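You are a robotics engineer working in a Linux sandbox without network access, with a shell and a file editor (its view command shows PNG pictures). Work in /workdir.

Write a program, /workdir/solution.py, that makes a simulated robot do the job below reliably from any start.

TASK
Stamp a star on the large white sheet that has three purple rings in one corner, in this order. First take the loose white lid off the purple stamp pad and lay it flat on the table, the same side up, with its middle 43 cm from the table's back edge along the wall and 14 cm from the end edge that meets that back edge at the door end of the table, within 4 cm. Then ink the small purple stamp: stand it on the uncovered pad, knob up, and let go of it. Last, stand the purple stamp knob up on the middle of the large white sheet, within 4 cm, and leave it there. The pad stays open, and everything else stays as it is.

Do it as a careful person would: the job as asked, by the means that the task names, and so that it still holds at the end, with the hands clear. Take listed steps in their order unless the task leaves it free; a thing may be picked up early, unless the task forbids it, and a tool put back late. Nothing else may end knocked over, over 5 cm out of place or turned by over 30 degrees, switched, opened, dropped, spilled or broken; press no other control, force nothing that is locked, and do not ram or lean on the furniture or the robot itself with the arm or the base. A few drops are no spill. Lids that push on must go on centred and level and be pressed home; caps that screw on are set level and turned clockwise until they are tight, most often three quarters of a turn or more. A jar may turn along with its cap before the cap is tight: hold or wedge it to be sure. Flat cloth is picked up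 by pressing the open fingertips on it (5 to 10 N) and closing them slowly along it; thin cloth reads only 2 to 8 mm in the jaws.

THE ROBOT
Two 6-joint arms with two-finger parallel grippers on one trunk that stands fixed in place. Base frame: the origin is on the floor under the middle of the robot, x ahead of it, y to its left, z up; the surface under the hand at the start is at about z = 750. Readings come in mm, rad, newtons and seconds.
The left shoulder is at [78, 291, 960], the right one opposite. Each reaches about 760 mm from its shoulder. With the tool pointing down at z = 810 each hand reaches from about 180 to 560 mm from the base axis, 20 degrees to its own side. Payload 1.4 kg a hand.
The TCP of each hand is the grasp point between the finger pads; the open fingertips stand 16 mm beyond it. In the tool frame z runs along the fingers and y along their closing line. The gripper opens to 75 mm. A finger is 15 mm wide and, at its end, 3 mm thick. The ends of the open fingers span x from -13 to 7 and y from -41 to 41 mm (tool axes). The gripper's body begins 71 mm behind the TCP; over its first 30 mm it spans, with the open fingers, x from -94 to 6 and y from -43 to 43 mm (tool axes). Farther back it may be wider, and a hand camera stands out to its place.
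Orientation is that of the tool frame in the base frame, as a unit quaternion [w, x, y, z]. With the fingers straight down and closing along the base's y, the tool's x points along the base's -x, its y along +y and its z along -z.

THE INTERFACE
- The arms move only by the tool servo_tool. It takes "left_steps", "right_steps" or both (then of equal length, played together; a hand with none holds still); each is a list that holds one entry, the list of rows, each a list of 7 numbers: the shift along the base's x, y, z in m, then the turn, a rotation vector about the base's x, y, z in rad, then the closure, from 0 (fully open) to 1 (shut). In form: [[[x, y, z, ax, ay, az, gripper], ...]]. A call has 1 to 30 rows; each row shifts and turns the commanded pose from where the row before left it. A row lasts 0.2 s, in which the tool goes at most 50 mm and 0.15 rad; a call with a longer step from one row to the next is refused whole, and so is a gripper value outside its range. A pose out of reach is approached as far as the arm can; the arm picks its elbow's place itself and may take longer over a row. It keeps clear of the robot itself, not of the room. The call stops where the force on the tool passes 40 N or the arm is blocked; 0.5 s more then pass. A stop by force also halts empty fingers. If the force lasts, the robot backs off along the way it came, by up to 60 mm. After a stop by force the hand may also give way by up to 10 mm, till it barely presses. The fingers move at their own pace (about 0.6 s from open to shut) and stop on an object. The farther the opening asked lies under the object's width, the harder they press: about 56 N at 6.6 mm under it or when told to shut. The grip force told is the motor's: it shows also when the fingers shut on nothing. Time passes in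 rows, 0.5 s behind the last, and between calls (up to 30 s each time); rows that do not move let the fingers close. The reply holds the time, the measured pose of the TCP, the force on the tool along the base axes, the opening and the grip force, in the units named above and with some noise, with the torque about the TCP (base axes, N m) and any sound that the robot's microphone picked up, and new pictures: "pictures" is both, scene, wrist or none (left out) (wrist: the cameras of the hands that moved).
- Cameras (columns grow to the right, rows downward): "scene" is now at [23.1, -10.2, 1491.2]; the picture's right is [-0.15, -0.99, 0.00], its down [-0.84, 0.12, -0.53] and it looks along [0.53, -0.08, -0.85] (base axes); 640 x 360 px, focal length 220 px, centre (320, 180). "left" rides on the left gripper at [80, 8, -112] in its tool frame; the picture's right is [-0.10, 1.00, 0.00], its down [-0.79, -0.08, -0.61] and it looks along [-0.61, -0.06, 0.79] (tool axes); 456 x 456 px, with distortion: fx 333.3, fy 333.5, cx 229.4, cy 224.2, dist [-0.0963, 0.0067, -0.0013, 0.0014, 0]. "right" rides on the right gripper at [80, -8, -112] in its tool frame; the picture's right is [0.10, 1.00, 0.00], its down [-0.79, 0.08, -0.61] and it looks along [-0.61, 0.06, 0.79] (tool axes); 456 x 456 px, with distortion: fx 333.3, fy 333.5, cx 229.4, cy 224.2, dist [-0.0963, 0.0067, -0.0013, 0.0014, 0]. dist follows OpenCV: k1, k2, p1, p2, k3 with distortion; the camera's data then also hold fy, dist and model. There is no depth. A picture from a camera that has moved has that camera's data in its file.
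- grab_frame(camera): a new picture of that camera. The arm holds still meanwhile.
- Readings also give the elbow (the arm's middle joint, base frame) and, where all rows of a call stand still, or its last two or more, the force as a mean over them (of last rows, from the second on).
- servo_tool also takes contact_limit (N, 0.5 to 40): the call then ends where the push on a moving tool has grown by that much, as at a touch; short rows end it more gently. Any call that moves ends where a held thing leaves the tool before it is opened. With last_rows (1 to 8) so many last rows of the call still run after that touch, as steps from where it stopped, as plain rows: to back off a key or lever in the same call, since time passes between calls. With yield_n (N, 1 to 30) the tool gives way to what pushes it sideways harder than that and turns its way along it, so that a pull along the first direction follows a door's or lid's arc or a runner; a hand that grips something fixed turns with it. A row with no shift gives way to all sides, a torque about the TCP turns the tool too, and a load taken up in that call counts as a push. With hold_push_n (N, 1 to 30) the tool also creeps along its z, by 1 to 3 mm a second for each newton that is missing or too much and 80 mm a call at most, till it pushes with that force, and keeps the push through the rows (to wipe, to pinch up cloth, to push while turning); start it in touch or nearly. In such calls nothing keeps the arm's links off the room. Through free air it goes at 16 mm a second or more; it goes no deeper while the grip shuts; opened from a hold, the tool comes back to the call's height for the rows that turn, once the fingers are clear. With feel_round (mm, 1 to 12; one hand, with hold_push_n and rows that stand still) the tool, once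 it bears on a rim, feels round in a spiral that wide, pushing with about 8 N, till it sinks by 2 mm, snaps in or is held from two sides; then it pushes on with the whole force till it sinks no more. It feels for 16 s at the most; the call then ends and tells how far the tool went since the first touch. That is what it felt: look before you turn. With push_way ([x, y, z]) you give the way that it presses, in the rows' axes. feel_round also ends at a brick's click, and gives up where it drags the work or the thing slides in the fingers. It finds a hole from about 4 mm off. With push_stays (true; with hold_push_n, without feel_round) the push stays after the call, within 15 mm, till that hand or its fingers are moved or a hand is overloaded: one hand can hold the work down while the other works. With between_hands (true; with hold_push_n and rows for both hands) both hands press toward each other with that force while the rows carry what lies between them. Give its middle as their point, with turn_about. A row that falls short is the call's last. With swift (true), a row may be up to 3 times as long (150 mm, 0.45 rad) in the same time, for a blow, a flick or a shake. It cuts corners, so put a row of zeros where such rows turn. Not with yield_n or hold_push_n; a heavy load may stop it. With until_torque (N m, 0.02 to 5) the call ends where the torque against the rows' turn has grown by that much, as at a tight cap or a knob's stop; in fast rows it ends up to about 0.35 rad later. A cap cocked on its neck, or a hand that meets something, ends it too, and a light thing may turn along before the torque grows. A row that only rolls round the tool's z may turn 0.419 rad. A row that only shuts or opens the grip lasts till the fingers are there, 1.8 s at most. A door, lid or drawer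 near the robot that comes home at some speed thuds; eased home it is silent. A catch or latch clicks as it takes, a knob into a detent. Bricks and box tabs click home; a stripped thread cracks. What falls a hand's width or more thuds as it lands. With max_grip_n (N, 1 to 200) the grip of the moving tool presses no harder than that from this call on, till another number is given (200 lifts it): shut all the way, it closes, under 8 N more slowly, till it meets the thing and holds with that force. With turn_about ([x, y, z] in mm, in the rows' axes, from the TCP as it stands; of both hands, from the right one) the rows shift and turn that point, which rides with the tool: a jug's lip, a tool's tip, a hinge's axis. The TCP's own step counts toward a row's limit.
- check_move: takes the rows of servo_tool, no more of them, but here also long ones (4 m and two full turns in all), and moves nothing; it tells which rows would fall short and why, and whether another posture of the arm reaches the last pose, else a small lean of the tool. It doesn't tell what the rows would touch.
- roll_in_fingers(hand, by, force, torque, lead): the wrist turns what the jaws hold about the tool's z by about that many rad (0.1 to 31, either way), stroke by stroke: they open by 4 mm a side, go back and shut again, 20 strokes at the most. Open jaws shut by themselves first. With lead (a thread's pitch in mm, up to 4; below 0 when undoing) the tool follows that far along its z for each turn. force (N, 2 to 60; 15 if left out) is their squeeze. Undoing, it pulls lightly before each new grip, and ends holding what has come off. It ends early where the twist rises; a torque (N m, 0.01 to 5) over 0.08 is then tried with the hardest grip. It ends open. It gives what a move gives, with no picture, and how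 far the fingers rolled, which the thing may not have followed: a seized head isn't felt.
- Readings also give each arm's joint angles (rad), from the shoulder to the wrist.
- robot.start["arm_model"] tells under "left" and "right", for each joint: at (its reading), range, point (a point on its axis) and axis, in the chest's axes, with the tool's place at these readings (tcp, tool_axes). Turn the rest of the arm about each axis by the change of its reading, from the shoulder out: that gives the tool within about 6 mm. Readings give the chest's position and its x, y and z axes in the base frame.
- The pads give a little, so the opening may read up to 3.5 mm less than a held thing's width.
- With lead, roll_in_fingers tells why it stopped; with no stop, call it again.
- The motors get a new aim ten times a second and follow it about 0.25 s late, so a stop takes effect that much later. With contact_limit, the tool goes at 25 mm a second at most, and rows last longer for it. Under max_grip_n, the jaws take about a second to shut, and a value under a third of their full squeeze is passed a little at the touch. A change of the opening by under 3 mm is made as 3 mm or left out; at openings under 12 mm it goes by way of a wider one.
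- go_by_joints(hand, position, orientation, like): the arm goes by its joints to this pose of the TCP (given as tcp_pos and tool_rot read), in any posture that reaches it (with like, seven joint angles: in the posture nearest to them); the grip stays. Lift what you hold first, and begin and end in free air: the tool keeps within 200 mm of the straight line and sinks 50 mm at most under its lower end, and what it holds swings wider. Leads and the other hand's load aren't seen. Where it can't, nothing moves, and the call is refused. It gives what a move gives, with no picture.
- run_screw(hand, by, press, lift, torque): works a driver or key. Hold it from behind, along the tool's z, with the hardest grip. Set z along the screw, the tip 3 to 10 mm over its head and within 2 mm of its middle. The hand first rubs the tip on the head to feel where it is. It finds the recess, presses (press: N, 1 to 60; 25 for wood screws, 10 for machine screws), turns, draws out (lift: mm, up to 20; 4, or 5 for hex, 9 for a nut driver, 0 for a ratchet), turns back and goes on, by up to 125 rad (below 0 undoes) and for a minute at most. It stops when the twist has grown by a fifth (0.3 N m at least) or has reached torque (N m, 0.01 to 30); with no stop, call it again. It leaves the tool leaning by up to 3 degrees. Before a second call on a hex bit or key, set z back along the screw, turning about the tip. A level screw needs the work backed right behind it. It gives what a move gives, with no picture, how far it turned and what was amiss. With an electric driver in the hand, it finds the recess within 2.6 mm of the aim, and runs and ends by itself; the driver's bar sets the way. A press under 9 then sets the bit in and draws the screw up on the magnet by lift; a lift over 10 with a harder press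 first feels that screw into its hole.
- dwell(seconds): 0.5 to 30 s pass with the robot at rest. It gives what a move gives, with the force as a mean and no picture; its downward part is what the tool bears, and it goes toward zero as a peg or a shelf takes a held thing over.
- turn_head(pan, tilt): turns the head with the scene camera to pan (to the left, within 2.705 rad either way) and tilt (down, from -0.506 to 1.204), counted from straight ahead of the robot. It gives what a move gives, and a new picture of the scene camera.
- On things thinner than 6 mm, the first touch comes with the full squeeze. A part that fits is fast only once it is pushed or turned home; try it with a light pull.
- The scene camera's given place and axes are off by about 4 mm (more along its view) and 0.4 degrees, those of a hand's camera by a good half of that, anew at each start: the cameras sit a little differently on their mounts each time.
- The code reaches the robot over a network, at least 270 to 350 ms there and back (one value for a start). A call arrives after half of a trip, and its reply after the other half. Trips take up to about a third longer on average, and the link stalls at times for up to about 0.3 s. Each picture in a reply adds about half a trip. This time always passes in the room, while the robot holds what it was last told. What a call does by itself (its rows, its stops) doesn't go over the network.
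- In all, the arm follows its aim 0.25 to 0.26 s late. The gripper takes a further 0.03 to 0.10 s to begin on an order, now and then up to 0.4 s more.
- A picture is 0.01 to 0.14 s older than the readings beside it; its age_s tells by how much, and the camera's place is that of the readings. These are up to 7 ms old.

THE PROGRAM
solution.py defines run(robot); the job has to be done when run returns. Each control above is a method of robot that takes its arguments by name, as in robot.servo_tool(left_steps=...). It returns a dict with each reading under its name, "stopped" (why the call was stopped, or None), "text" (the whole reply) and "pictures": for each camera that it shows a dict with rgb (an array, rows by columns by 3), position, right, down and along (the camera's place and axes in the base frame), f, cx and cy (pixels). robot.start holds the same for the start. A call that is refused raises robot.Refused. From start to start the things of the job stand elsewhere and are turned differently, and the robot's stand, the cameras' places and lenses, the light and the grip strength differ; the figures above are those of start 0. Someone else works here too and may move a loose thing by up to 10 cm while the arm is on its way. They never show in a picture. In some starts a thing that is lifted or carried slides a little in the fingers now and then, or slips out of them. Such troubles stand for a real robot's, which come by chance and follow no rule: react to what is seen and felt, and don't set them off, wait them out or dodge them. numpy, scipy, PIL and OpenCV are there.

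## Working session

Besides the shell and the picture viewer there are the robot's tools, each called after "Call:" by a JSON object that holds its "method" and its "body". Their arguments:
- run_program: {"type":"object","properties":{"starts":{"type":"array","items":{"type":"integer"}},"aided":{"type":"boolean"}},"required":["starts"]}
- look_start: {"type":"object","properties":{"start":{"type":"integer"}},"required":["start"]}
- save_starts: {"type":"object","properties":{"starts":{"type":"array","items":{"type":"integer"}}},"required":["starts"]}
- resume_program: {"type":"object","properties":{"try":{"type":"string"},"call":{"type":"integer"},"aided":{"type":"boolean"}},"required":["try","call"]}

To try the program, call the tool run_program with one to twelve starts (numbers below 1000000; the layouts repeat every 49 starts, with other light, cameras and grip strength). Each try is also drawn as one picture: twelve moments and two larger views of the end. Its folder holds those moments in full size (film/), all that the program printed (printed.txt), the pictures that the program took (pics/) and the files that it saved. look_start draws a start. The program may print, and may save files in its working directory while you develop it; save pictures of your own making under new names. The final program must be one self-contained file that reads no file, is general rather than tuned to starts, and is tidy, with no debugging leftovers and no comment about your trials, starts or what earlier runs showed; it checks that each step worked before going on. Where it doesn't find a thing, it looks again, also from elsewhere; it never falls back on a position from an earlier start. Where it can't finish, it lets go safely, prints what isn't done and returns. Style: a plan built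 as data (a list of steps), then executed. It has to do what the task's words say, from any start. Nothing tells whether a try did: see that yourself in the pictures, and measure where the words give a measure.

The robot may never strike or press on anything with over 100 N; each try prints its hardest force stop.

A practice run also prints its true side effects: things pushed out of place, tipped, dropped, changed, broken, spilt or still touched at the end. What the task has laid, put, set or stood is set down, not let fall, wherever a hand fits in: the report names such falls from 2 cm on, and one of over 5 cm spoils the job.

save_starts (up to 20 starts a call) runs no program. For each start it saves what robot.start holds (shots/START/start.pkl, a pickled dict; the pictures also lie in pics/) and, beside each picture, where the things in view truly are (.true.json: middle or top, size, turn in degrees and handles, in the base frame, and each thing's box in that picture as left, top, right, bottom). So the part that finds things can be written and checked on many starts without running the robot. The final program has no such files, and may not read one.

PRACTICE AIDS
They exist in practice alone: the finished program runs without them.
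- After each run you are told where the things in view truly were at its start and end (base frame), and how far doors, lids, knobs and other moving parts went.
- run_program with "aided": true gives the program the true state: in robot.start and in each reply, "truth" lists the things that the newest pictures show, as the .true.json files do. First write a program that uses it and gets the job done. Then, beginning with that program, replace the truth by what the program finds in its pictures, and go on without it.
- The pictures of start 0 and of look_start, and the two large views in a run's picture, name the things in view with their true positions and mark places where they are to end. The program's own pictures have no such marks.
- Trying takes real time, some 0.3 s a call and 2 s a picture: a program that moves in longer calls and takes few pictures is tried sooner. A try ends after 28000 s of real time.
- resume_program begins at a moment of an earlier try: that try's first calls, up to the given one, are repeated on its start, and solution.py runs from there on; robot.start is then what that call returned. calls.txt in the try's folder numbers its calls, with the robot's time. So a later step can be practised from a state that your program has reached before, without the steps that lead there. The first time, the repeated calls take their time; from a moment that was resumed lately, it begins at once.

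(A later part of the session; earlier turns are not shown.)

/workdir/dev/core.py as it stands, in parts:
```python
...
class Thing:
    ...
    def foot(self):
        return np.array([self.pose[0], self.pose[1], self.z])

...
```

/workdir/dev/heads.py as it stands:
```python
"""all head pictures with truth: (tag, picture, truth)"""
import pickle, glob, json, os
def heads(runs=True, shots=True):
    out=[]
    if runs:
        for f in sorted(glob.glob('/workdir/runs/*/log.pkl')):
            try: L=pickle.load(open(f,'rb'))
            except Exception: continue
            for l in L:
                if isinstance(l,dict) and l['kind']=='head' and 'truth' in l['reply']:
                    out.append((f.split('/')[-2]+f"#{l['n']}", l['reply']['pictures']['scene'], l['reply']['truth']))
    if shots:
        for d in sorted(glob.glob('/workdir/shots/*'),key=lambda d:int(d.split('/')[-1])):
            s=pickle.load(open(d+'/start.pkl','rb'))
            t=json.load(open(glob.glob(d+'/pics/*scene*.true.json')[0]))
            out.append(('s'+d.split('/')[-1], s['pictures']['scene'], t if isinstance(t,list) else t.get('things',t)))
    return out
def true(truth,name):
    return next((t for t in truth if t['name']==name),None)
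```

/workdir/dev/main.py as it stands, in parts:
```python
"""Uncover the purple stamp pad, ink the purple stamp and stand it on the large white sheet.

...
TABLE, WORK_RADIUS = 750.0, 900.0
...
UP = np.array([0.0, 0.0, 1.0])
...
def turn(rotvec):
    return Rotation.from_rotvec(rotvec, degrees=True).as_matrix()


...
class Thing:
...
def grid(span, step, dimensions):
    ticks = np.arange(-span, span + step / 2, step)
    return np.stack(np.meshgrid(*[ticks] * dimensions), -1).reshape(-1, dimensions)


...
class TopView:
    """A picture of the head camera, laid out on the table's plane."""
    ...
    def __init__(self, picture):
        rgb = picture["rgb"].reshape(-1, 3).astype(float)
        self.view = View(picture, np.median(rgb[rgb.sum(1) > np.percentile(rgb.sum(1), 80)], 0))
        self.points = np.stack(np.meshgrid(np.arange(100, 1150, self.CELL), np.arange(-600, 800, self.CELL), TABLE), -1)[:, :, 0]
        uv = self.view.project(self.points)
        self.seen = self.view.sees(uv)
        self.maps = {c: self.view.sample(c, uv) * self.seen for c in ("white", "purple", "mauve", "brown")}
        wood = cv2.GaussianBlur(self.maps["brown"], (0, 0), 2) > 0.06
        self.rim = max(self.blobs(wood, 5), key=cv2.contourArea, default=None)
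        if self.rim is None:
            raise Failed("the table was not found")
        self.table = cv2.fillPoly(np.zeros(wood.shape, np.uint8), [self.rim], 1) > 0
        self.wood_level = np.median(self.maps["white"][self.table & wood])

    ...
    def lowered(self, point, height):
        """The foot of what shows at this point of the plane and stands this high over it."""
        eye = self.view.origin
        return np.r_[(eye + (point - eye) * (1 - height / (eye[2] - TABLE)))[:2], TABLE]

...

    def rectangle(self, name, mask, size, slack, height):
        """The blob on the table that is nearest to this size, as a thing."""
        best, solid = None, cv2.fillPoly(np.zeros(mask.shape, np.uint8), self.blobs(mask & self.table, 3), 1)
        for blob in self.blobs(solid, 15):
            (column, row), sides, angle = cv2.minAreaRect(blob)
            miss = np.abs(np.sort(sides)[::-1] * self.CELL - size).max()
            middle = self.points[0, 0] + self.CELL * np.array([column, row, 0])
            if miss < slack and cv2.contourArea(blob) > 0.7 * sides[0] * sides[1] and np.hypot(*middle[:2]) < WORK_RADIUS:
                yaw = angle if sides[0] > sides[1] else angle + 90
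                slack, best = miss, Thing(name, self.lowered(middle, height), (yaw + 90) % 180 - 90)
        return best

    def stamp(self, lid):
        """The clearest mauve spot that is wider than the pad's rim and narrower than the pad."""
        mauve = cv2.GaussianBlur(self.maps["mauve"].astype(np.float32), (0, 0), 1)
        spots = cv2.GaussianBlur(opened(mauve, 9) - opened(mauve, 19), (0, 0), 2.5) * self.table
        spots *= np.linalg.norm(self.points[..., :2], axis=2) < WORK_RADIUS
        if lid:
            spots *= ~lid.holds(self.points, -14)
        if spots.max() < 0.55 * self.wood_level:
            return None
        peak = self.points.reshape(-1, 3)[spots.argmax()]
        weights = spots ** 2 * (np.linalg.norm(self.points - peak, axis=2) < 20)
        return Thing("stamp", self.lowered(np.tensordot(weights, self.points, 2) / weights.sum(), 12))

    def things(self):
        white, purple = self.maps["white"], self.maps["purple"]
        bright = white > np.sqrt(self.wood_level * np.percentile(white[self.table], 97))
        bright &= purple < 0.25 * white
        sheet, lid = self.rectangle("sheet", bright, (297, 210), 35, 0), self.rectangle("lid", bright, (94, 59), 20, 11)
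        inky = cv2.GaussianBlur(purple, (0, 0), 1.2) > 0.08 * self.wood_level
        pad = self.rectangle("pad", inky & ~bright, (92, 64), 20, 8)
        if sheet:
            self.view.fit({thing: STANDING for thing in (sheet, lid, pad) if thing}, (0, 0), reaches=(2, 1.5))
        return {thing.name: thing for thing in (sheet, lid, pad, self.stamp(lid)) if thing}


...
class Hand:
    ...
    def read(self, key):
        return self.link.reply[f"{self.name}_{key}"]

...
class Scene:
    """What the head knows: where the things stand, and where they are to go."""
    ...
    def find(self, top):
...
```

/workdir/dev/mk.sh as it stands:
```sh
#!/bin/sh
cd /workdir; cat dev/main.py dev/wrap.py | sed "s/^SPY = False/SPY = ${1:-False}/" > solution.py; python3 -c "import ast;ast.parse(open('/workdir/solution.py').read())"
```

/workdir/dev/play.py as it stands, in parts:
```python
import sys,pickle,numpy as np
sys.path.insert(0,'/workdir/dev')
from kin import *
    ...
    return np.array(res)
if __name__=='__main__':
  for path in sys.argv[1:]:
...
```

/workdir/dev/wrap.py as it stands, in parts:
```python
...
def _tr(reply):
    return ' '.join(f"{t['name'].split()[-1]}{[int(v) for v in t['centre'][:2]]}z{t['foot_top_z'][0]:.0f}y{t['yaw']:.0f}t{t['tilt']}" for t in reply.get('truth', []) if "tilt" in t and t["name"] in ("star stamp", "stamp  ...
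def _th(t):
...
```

View /tmp/a.png

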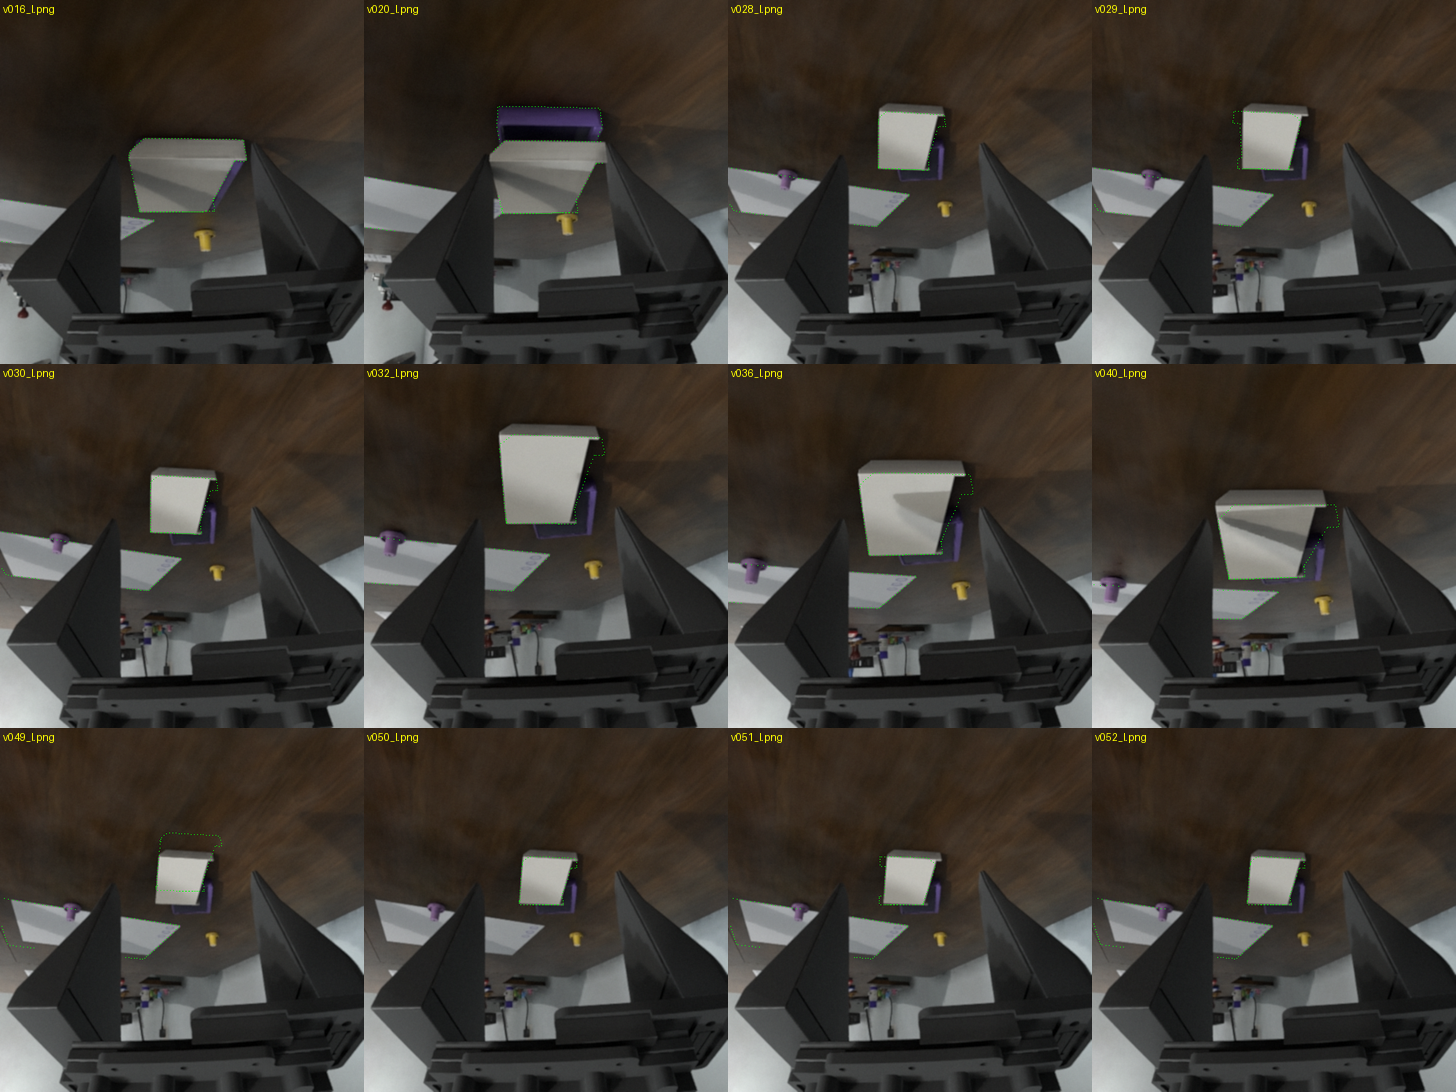

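```bash
cd /workdir && python3 - <<'EOF'
s=open('dev/main.py').read()
def rep(a,b,n=1):
    global s
    assert s.count(a)==n,(s.count(a),a)
    s=s.replace(a,b)
a=s.index('    def rectangle(self'); b=s.index('    def stamp(self')
s=s[:a]+'''    def rectangle(self, name, mask, size, height):
        """The thing where the mask best fills a rectangle of this size and leaves a band around it empty."""
        half = int(np.hypot(*size) / 2 / self.CELL) + 6
        cells = self.CELL * grid(half, 1, 2).reshape(2 * half + 1, -1, 2)
        best, thing = 0.6, None
        for yaw in range(-90, 90, 3):
            outside = (np.abs(cells @ turn(yaw * UP)[:2, :2]) - np.array(size) / 2).max(-1)
            inner, band = outside < 0, np.abs(outside - 6) < 6
            score = cv2.filter2D(mask.astype(np.float32), -1, inner / inner.sum() - band / band.sum()) * self.near
            if score.max() > best:
                best, thing = score.max(), Thing(name, self.lowered(self.points.reshape(-1, 3)[score.argmax()], height), yaw)
        self.scores = {**getattr(self, "scores", {}), name: best}
        return thing

'''+s[b:]
rep('''        self.wood_level = np''','''        self.near = self.table & (np.linalg.norm(self.points[..., :2], axis=2) < WORK_RADIUS)
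        self.wood_level = np''')
rep('''(0, 0), 2.5) * self.table
        spots *= np.linalg.norm(self.points[..., :2], axis=2) < WORK_RADIUS
''','''(0, 0), 2.5) * self.near
''')
rep('''bright, (297, 210), 35, 0), self.rectangle("lid", bright, (94, 59), 20, 11)''','''bright, (302, 215), 0), self.rectangle("lid", bright, (98, 62), 11)''')
rep('''inky & ~bright, (92, 64), 20, 8)''','''inky & ~bright, (94, 66), 8)''')
rep('''reaches=(2, 1.5))''','''reaches=(2, 1.5, 1.5))''')
open('dev/main.py','w').write(s)
EOF
cat > dev/testhead.py <<'EOF'
import sys,time; sys.path.insert(0,'/workdir/dev')
from heads import *
from main import *
cv2.setNumThreads(1)
np.set_printoptions(precision=0,suppress=True)
names={'lid':'stamp pad lid','pad':'stamp pad','stamp':'star stamp','sheet':'stamped sheet'}
def one(h):
    tag,p,tr=h
    sc=Scene(None,None); T=None
    try: T=TopView(p); sc.find(T); msg=''
    except Failed as f: msg=str(f)
    row='';worst=0;D={}
    for k,n in names.items():
        t=true(tr,n)
        if t and k in sc.things:
            d=sc.things[k].foot[:2]-np.array(t['centre'][:2]); D[k]=d
            y=(sc.things[k].yaw-t['yaw']+90)%180-90 if k in('lid','pad') else 0
            row+=f' {k}{d}'+(f'y{y:.0f}' if abs(y)>2.5 else ''); worst=max(worst,np.linalg.norm(d-D.get('lid')) if 'lid' in D else 99, abs(y)*3)
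    sco=getattr(T,'scores',{})
    return tag,row,msg,worst,sco
if __name__=='__main__':
    from multiprocessing import Pool
    H=[h for h in heads(shots='-s' in sys.argv) if not h[0].startswith(('008','009','010','011')) and not (h[0].startswith('013_start11') and int(h[0].split('#')[1])>137)]
    only=[a for a in sys.argv[1:] if a[0]!='-']
    if only: H=[h for h in H if h[0].startswith(tuple(only))]
    t=time.time(); R=Pool(2).map(one,H); bad=0
    for tag,row,msg,worst,sco in R:
        if msg or worst>12 or '-v' in sys.argv: print(tag.ljust(16),row,msg,{k:round(float(v),2) for k,v in sco.items()}); bad+=1
    print(bad,'of',len(H),round((time.time()-t)*2/len(H),1),'s each')
    for k in ('sheet','lid','pad'): print(k,np.sort([round(float(r[4][k])*100) for r in R if k in r[4] and r[4][k]>0.6])[:12])
EOF
OMP_NUM_THREADS=1 python3 dev/testhead.py
```

```text
012_start0#39     lid[6. 8.] stamp[5. 6.] sheet[8. 6.] the pad was not found {'sheet': 0.8, 'lid': 0.83, 'pad': 0.6}
012_start0#135    lid[7. 8.] pad[22. -3.]y89 stamp[ 7. 11.] sheet[9. 7.]  {'sheet': 0.79, 'lid': 0.83, 'pad': 0.6}
014_start11#26    lid[12.  6.]y5 pad[-49.  14.]y-6 stamp[2. 3.] sheet[6. 2.]  {'sheet': 0.9, 'lid': 0.8, 'pad': 0.6}
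014_start11#47    lid[11.  6.]y4 pad[17. -8.]y-87 stamp[4. 3.] sheet[7. 3.]  {'sheet': 0.89, 'lid': 0.82, 'pad': 0.61}
4 of 85 3.6 s each
sheet [75 76 78 78 79 80 82 88 88 88 89 89]
lid [80 81 82 83 83 84 84 85 85 85 85 86]
pad [60 61 61 61 63 64 64 65 66 66 66 67]
```

```bash
cd /workdir; ls; ls dev runs; wc -l dev/main.py; sed -n 1,420p dev/main.py
```

```text
dev
pics
runs
shots
solution.py
start0
summ.py
dev:
base.py
cam.py
core.py
dbg.py
dh.py
heads.py
ident.py
kin.py
main.py
main_v1.py
main_v2.py
mk.sh
mont.py
mount.py
play.py
shape.py
show.py
sum.py
testhead.py
wrap.py

runs:
002_start1
004_start0
005_start0
006_start0
007_start1
008_start0
009_start0
010_start0
011_start1
012_start0
012_start1
013_start11
013_start2
013_start5
013_start6
014_start11
014_start12
014_start15
014_start2
014_start21
014_start3
842 dev/main.py
"""Uncover the purple stamp pad, ink the purple stamp and stand it on the large white sheet.

The head camera finds the things and the table's corner. Each hand then fits the things' outlines in its
own camera, which also tells how far the hand lies from its readings. Units: mm, degrees, newtons.
"""
from collections import deque, namedtuple
from contextlib import suppress

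import cv2
import numpy as np
from scipy.ndimage import map_coordinates
from scipy.optimize import least_squares
from scipy.spatial.transform import Rotation

TABLE, WORK_RADIUS = 750.0, 900.0
LID_FROM_BACK_EDGE, LID_FROM_END_EDGE = 430.0, 140.0
UP = np.array([0.0, 0.0, 1.0])
DOWN = np.r_[-UP, 0, 0, 0]


class Failed(Exception):
    """A step did not work out."""


# ---------------------------------------------------------------- geometry

def turn(rotvec):
    return Rotation.from_rotvec(rotvec, degrees=True).as_matrix()


def heading(azimuth):
    return np.array([np.cos(np.radians(azimuth)), np.sin(np.radians(azimuth)), 0.0])


def azimuth_of(vector):
    return np.degrees(np.arctan2(vector[1], vector[0]))


def apart(a, b):
    return np.linalg.norm((a - b)[:2])


def gap(start, end):
    """The shift (mm) and turn (rad) from one pose to another."""
    return np.r_[end[0] - start[0], Rotation.from_matrix(end[1] @ start[1].T).as_rotvec()]


def tool_axes(azimuth, lean):
    """Fingers leaning from straight down toward the azimuth, with their closing line level."""
    return turn(azimuth * UP) @ turn([0, -lean, 0]) @ np.diag([-1.0, 1.0, -1.0])


def prism(profile, x0, x1):
    return np.array([(x, y, z) for x in (x0, x1) for y, z in profile], float)


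def lathe(profile):
    return np.array([r * heading(a) + z * UP for r, z in profile for a in range(0, 360, 15)])


# Each thing as convex parts in its own axes, from the middle of its foot.
LID_WALL = [(-31.5, 12.7), (31.5, 12.7), (31.5, 0), (-24, 0), (-31.5, 8.4)]
LID_PLATE = [(-31.5, 12.7), (25.3, 12.7), (25.3, 11.7), (-31.5, 8.4)]
SHAPES = {
    "lid": [prism(LID_PLATE, -46, 46), prism(LID_WALL, -46, -44), prism(LID_WALL, 44, 46)],
    "pad": [prism([(-30, 0), (30, 0), (30, 13), (-30, 13)], -43, 43)],
    "stamp": [lathe([(13.8, 2.4), (13.8, 7.4)]), lathe([(7.8, 7.4), (6.6, 25.6), (4.7, 27)])],
    "sheet": [prism([(-105, 0), (105, 0)], -148.5, 148.5)],
}
COLOURS = {"lid": "white", "sheet": "white", "pad": "purple", "stamp": "lilac"}
LID_ON_PAD, INK_HEIGHT = 2.3, 12.5

# One finger in the tool's axes, with y from its inner face: its outline as the hand camera sees it, and its bulk.
FINGER_OUTLINE = np.array([(-37.1, 0, -30), (-24.9, 0, -10), (-16.4, 0, 3), (-5.4, 0, 15), (7.2, 0.3, 16),
                           (7, 3.6, 9), (8, 6, -12), (10, 9.9, -28), (11.5, 14.9, -44)])
FINGER_BULK = np.vstack([FINGER_OUTLINE, [(-55, 0, -62), (13, 0, -62), (13, 28, -62)]])
FINGERTIP = np.array([6.5, 0.0, 16.0])
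FULL_OPENING = 75.0
CAMERA, CAMERA_LOWEST = np.array([80.0, 0.0, -112.0]), TABLE + 27.0

# How far a fit may turn and shift a thing (about and along the base's x, y, z).
FIXED = np.zeros(6)
STANDING = np.array([0, 0, 8, 25, 25, 0.0])
LOOSE = np.array([5, 5, 5, 5, 5, 5.0])


class Thing:
    def __init__(self, name, foot, yaw=0.0):
        self.name, self.foot, self.axes = name, np.array(foot, float), turn(yaw * UP)

    @property
    def yaw(self):
        return azimuth_of(self.axes[:, 0])

    def place(self, points, change=FIXED):
        return np.asarray(points, float) @ (turn(change[:3]) @ self.axes).T + self.foot + change[3:]

    def holds(self, points, margin=0.0):
        """Whether the points lie over the thing, at least the margin inside its edges."""
        half = np.abs(np.vstack(SHAPES[self.name])).max(0)
        return (np.abs((points - self.foot) @ self.axes) < half - margin)[..., :2].all(-1)


# ---------------------------------------------------------------- pictures

class View:
    """A picture with its camera. `error` is how the camera's carrier is turned and shifted from its reading."""

    def __init__(self, picture, grey, carrier=None, mount=np.zeros(3)):
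        self.size = np.array(picture["rgb"].shape[1::-1])
        self.carrier = carrier or (np.array(picture["position"]), np.eye(3))
        self.origin = np.array(picture["position"]) + self.carrier[1] @ mount
        self.axes = Rotation.from_matrix([picture[k] for k in ("right", "down", "along")]).as_matrix()
        self.focal = np.array([picture["f"], picture.get("fy", picture["f"])])
        self.centre = np.array([picture["cx"], picture["cy"]])
        self.dist = np.array(picture.get("dist", np.zeros(5)), float)
        self.error = np.zeros(6)
        self.hidden = np.zeros(picture["rgb"].shape[:2], np.uint8)
        r, g, b = cv2.split(cv2.GaussianBlur((picture["rgb"] * (grey.mean() / grey)).astype(np.float32), (0, 0), 0.8))
        white = (r + g + b) / 3
        self.maps = {"white": white, "purple": b - g, "brown": (r - np.maximum(g, b)) / (white + 10),
                     "lilac": np.clip(4 * np.minimum(r - g, b - g) - 0.2 * white, 0, r),
                     "mauve": np.clip(4 * np.minimum(2 * (r - g), b - g), 0, g),
                     "cool": 100 * (b - r) / (white + 10), "shade": 100 * np.log(white + 10)}

    def project(self, points, error=None):
        error = self.error if error is None else error
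        p, R = self.carrier
        as_read = ((points - p) @ R - error[3:]) @ turn(error[:3]) @ R.T + p
        cam = (as_read - self.origin) @ self.axes.T
        x, y = (np.clip(cam[..., k] / np.maximum(cam[..., 2], 1.0), -1.7, 1.7) for k in (0, 1))
        k1, k2, p1, p2, k3 = self.dist
        r2 = x * x + y * y
        radial = 1 + r2 * (k1 + r2 * (k2 + r2 * k3))
        bent = np.stack([x * radial + 2 * p1 * x * y + p2 * (r2 + 2 * x * x),
                         y * radial + p1 * (r2 + 2 * y * y) + 2 * p2 * x * y], -1)
        return bent * self.focal + self.centre

    def sample(self, colour, uv):
        return map_coordinates(self.maps[colour], [uv[..., 1], uv[..., 0]], order=1, mode="nearest")

    def contrast(self, colour, uv, normals, width):
        return self.sample(colour, uv - width * normals) - self.sample(colour, uv + width * normals)

    def sees(self, uv):
        px = np.clip(np.round(uv).astype(int), 0, self.size - 1)
        return (uv > 2).all(-1) & (uv < self.size - 3).all(-1) & (self.hidden[px[..., 1], px[..., 0]] == 0)

    def project_tool(self, points):
        return self.project(points @ self.carrier[1].T + self.carrier[0], np.zeros(6))

    def hide_gripper(self, opening):
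        for side in (-1, 1):
            finger = self.project_tool((FINGER_BULK + [0, opening / 2, 0]) * [1, side, 1])
            cv2.fillConvexPoly(self.hidden, cv2.convexHull(np.round(finger).astype(np.int32)), 1)
        self.hidden[int(0.72 * self.size[1]):] = 1
        self.hidden = cv2.dilate(self.hidden, np.ones((9, 9)))

    def mount_offset(self, opening):
        """How far a hand camera sits from its given place, found from where it sees the two fingers."""
        shares = ((np.arange(6) + 0.5) / 6)[:, None]
        ways = np.repeat(np.diff(FINGER_OUTLINE, axis=0), len(shares), 0)
        one = np.vstack([a + shares * (b - a) for a, b in zip(FINGER_OUTLINE, FINGER_OUTLINE[1:])]) + [0, opening / 2, 0]
        points, ways = np.vstack([one * [1, -1, 1], one]), np.vstack([ways * [1, -1, 1], -ways])
        normals = normals_of(self.project_tool(points + 0.01 * ways) - self.project_tool(points))
        normals *= np.sign(normals[0, 0])
        best = np.zeros(3)
        for span, step, width in ((8, 1.0, 2.5), (1.2, 0.3, 1.2)):
            offsets = best + grid(span, step, 3)
            uv = self.project_tool(points - offsets[:, None])
            cool, shade = (self.contrast(colour, uv, normals, width) for colour in ("cool", "shade"))
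            best = offsets[np.sqrt(np.hypot(np.maximum(cool, 0), 0.3 * shade)).mean(1).argmax()]
        return best

    def hulls(self, thing):
        return [cv2.convexHull(self.project(thing.place(part)).astype(np.float32)) for part in SHAPES[thing.name]]

    def outline(self, thing, others):
        """The outline of a thing as far as it shows: points in its own axes, their pixels, outward normals."""
        order = ("sheet", "pad", "lid", "stamp")
        covers = [h for o in others if order.index(o.name) > order.index(thing.name) for h in self.hulls(o)]
        hulls, rows = self.hulls(thing), []
        for k, part in enumerate(SHAPES[thing.name]):
            corners = self.project(thing.place(part)).astype(np.float32)
            ring = cv2.convexHull(corners, returnPoints=False)[:, 0]
            for a, b in zip(ring, np.roll(ring, -1)):
                count = min(50, int(np.linalg.norm(corners[a] - corners[b]) / 4 + 0.85))
                if not count:
                    continue
                points = part[a] + ((np.arange(count) + 0.5) / count)[:, None] * (part[b] - part[a])
                uv = self.project(thing.place(points))
                normals = normals_of(self.project(thing.place(points + 0.01 * (part[b] - part[a]))) - uv)
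                for point, at, normal in zip(points, uv, normals):
                    beside = tuple(map(float, at + 1.5 * normal))
                    if (all(cv2.pointPolygonTest(h, beside, False) < 0 for j, h in enumerate(hulls) if j != k)
                            and all(cv2.pointPolygonTest(h, beside, True) < -3 for h in covers)):
                        rows.append(np.r_[point, at, normal])
        rows = np.array(rows).reshape(-1, 7)
        rows = rows[self.sees(rows[:, 3:5]) & rows[:, 5:].any(1)]
        return rows[:, :3], rows[:, 3:5], rows[:, 5:]

    def edges(self, colour, uv, normals, reach):
        """Where a colour falls off most along each normal, and whether that is a clear edge."""
        offsets = np.arange(-reach - 0.5, reach + 0.6, 0.5)
        probes = uv[:, None] + offsets[:, None] * normals[:, None]
        fall = self.contrast(colour, probes, normals[:, None], 0.5) * self.sees(probes)
        k = fall[:, 1:-1].argmax(1) + 1
        a, b, c = (fall[np.arange(len(k)), k + d] for d in (-1, 0, 1))
        shift = offsets[k] + 0.25 * np.clip((a - c) / np.minimum(a - 2 * b + c, -1e-6), -1, 1)
        return uv + normals * shift[:, None], b > 2.5

    def common_shift(self, things, span):
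        """The shift in the picture that lays the things' outlines best on their edges."""
        shifts = grid(span, 3, 2)
        score = np.zeros(len(shifts))
        for thing in things:
            _, uv, normals = self.outline(thing, things)
            moved = uv + shifts[:, None]
            fall = self.contrast(COLOURS[thing.name], moved, normals, 3) * self.sees(moved)
            score += np.sqrt(np.clip(fall, 0, 60)).sum(1) / np.sqrt(len(uv) + 20)
        return shifts[(score * (1 - 0.1 * np.linalg.norm(shifts, axis=1) / span)).argmax()]

    def fit(self, freedom, doubt, span=0, reaches=(9, 6, 3, 2)):
        """Fit the view's error (within `doubt`: degrees, mm) and the poses of the things (keys of `freedom`)
        to the picture's edges. Gives for each thing the share of its outline that was matched."""
        things = list(freedom)
        sigma = np.array([np.repeat(doubt, 3)] + [freedom[t] for t in things], float)
        free, start, spent = sigma > 0, self.error.copy(), np.zeros(sigma.shape)
        shift = self.common_shift(things, span) if span else np.zeros(2)

        def changes(step):
            change = np.zeros(sigma.shape)
            change[free] = step * sigma[free]
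            return change

        def misses(change):
            return [((self.project(thing.place(points, own), self.error + change[0]) - edge) * normals).sum(1)
                    for thing, own, (points, normals, edge, _) in zip(things, change[1:], matches)]

        def cost(step):
            miss = np.concatenate([m[match[3]] for m, match in zip(misses(changes(step)), matches)])
            return np.r_[0.7 * np.sign(miss) * np.sqrt(np.log1p((miss / scale) ** 2)), spent[free] / sigma[free] + step]

        for reach in reaches:
            matches = []
            for thing in things:
                points, uv, normals = self.outline(thing, things)
                matches.append((points, normals, *self.edges(COLOURS[thing.name], uv + shift, normals, reach)))
            scale, shift = max(0.7, reach / 4, np.linalg.norm(shift) / 4), np.zeros(2)
            change = changes(least_squares(cost, np.zeros(free.sum()), max_nfev=12).x)
            left = misses(change)
            spent += change
            self.error = start + spent[0]
            for thing, own in zip(things, change[1:]):
                thing.foot, thing.axes = thing.foot + own[3:], turn(own[:3]) @ thing.axes
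        return {thing.name: np.sum((np.abs(miss) < 1.2) & match[3]) / max(len(miss), 12)
                for thing, miss, match in zip(things, left, matches)}


def grid(span, step, dimensions):
    ticks = np.arange(-span, span + step / 2, step)
    return np.stack(np.meshgrid(*[ticks] * dimensions), -1).reshape(-1, dimensions)


def normals_of(ways):
    return ways[:, ::-1] * [1, -1] / (np.linalg.norm(ways, axis=1, keepdims=True) + 1e-9)


def opened(image, diameter):
    """The image without what is narrower than the diameter."""
    return cv2.morphologyEx(image, cv2.MORPH_OPEN, cv2.getStructuringElement(cv2.MORPH_ELLIPSE, (diameter, diameter)))


class TopView:
    """A picture of the head camera, laid out on the table's plane."""
    CELL = 2.5

    def __init__(self, picture):
        rgb = picture["rgb"].reshape(-1, 3).astype(float)
        self.view = View(picture, np.median(rgb[rgb.sum(1) > np.percentile(rgb.sum(1), 80)], 0))
        self.points = np.stack(np.meshgrid(np.arange(100, 1150, self.CELL), np.arange(-600, 800, self.CELL), TABLE), -1)[:, :, 0]
        uv = self.view.project(self.points)
        self.seen = self.view.sees(uv)
        self.maps = {c: self.view.sample(c, uv) * self.seen for c in ("white", "purple", "mauve", "brown")}
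        wood = cv2.GaussianBlur(self.maps["brown"], (0, 0), 2) > 0.06
        self.rim = max(self.blobs(wood, 5), key=cv2.contourArea, default=None)
        if self.rim is None:
            raise Failed("the table was not found")
        self.table = cv2.fillPoly(np.zeros(wood.shape, np.uint8), [self.rim], 1) > 0
        self.near = self.table & (np.linalg.norm(self.points[..., :2], axis=2) < WORK_RADIUS)
        self.wood_level = np.median(self.maps["white"][self.table & wood])

    @staticmethod
    def blobs(mask, thinnest):
        return cv2.findContours(opened(mask.astype(np.uint8), thinnest), cv2.RETR_EXTERNAL, cv2.CHAIN_APPROX_NONE)[0]

    def lowered(self, point, height):
        """The foot of what shows at this point of the plane and stands this high over it."""
        eye = self.view.origin
        return np.r_[(eye + (point - eye) * (1 - height / (eye[2] - TABLE)))[:2], TABLE]

    def edge(self, azimuths):
        """Points along the table's longest straight edge against the wall that faces one of these azimuths."""
        inner = cv2.erode(self.seen.astype(np.uint8), np.ones((7, 7)), borderValue=0)
        rim = np.array([self.points[row, column] for column, row in self.rim[:, 0] if inner[row, column]]).reshape(-1, 3)
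        middle, best = self.points[self.table].mean(0), (rim[:0], UP)
        for outward in map(heading, azimuths):
            depth = (rim - middle) @ outward
            count = np.convolve(np.histogram(depth, np.arange(0, 1000, 2))[0], np.ones(3), "same")
            best = max(best, (rim[np.abs(depth - 2 * count.argmax() - 1) < 5], outward), key=lambda b: len(b[0]))
        offsets = np.arange(-20.0, 12.0)
        probes = best[0][:, None] + offsets[:, None] * best[1]
        uv = self.view.project(probes)
        rise = np.gradient(self.view.sample("shade", uv), axis=1)
        clear = self.view.sees(uv).all(1) & (rise.sum(1) > 25)
        if clear.sum() < 20:
            raise Failed("the table's edges were not found")
        return probes[np.arange(len(probes)), rise.argmax(1)][clear]

    def corner(self):
        """The table's corner at the door end, the left one when facing the wall, and the azimuth toward the wall."""
        back = self.edge(np.arange(-80, 80, 0.5))
        normal = np.linalg.svd(back[:, :2] - back[:, :2].mean(0), full_matrices=False)[2][1]
        azimuth = azimuth_of(normal * np.sign(normal[0]))
        end = self.edge([azimuth + 90])
        to_wall, to_door = heading(azimuth), heading(azimuth + 90)
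        return np.median(back @ to_wall) * to_wall + np.median(end @ to_door) * to_door + TABLE * UP, azimuth

    def rectangle(self, name, mask, size, height):
        """The thing where the mask best fills a rectangle of this size and leaves a band around it empty."""
        half = int(np.hypot(*size) / 2 / self.CELL) + 6
        cells = self.CELL * grid(half, 1, 2).reshape(2 * half + 1, -1, 2)
        best, thing = 0.6, None
        for yaw in range(-90, 90, 3):
            outside = (np.abs(cells @ turn(yaw * UP)[:2, :2]) - np.array(size) / 2).max(-1)
            inner, band = outside < 0, np.abs(outside - 6) < 6
            score = cv2.filter2D(mask.astype(np.float32), -1, inner / inner.sum() - band / band.sum()) * self.near
            if score.max() > best:
                best, thing = score.max(), Thing(name, self.lowered(self.points.reshape(-1, 3)[score.argmax()], height), yaw)
        self.scores = {**getattr(self, "scores", {}), name: best}
        return thing

    def stamp(self, lid):
        """The clearest mauve spot that is wider than the pad's rim and narrower than the pad."""
        mauve = cv2.GaussianBlur(self.maps["mauve"].astype(np.float32), (0, 0), 1)
        spots = cv2.GaussianBlur(opened(mauve, 9) - opened(mauve, 19), (0, 0), 2.5) * self.near
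        if lid:
            spots *= ~lid.holds(self.points, -14)
        if spots.max() < 0.55 * self.wood_level:
            return None
        peak = self.points.reshape(-1, 3)[spots.argmax()]
        weights = spots ** 2 * (np.linalg.norm(self.points - peak, axis=2) < 20)
        return Thing("stamp", self.lowered(np.tensordot(weights, self.points, 2) / weights.sum(), 12))

    def things(self):
        white, purple = self.maps["white"], self.maps["purple"]
        bright = white > np.sqrt(self.wood_level * np.percentile(white[self.table], 97))
        bright &= purple < 0.25 * white
        sheet, lid = self.rectangle("sheet", bright, (302, 215), 0), self.rectangle("lid", bright, (98, 62), 11)
        inky = cv2.GaussianBlur(purple, (0, 0), 1.2) > 0.08 * self.wood_level
        pad = self.rectangle("pad", inky & ~bright, (94, 66), 8)
        if sheet:
            self.view.fit({thing: STANDING for thing in (sheet, lid, pad) if thing}, (0, 0), reaches=(2, 1.5, 1.5))
        return {thing.name: thing for thing in (sheet, lid, pad, self.stamp(lid)) if thing}


# ---------------------------------------------------------------- the robot

class Link:
    """Calls the robot and keeps its newest readings."""

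    def __init__(self, robot):
        self.robot, self.reply = robot, robot.start

    def call(self, control, **arguments):
        try:
            self.reply = getattr(self.robot, control)(**arguments)
        except self.robot.Refused as refusal:
            raise Failed(f"{control} was refused: {refusal}") from refusal
        return self.reply

    def picture(self, camera):
        return self.robot.grab_frame(camera=camera)["pictures"][camera]


class Hand:
    """One arm. Its poses are true ones: the readings corrected by the error that its camera has shown."""
    JOINTS = [0, 1, 3, 4, 5, 6]
    SLACK = np.array([3, 11, 5, 5, 3, 4]) / 1000   # by so many rad a joint's aim must lead before it moves

    def __init__(self, link, name):
        self.link, self.name = link, name
        self.error, self.lead, self.closure, self.parked, self.load = np.zeros(6), np.zeros(6), 0.0, False, None
        start = link.robot.start
        model, chest = start["arm_model"][name], np.array(start["chest position"])
        self.at, self.limits, points, axes = (np.array(model[k])[self.JOINTS] for k in ("at", "range", "point", "axis"))
        self.points, self.axes = points + chest, axes / np.linalg.norm(axes, axis=1, keepdims=True)
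        self.home = np.array(model["tcp"]) + chest, Rotation.from_matrix(np.array(model["tool_axes"]).T).as_matrix()
        picture = start["pictures"][name]
        rows, columns = picture["rgb"].shape[:2]
        gripper = picture["rgb"][int(0.88 * rows):int(0.97 * rows), columns // 3:2 * columns // 3]
        self.grey = gripper.reshape(-1, 3).mean(0)
        self.mount = View(picture, self.grey, self.reading()).mount_offset(self.opening)

    def read(self, key):
        return self.link.reply[f"{self.name}_{key}"]

    @property
    def opening(self):
        return self.read("gripper_width")

    @property
    def push(self):
        """The upward force on the tool, the joints' friction included."""
        return self.link.reply.get(f"{self.name}_mean force", self.read("contact_force"))[2]

    def reading(self):
        w, x, y, z = self.read("tool_rot")
        return np.array(self.read("tcp_pos")), Rotation.from_quat([x, y, z, w]).as_matrix()
```

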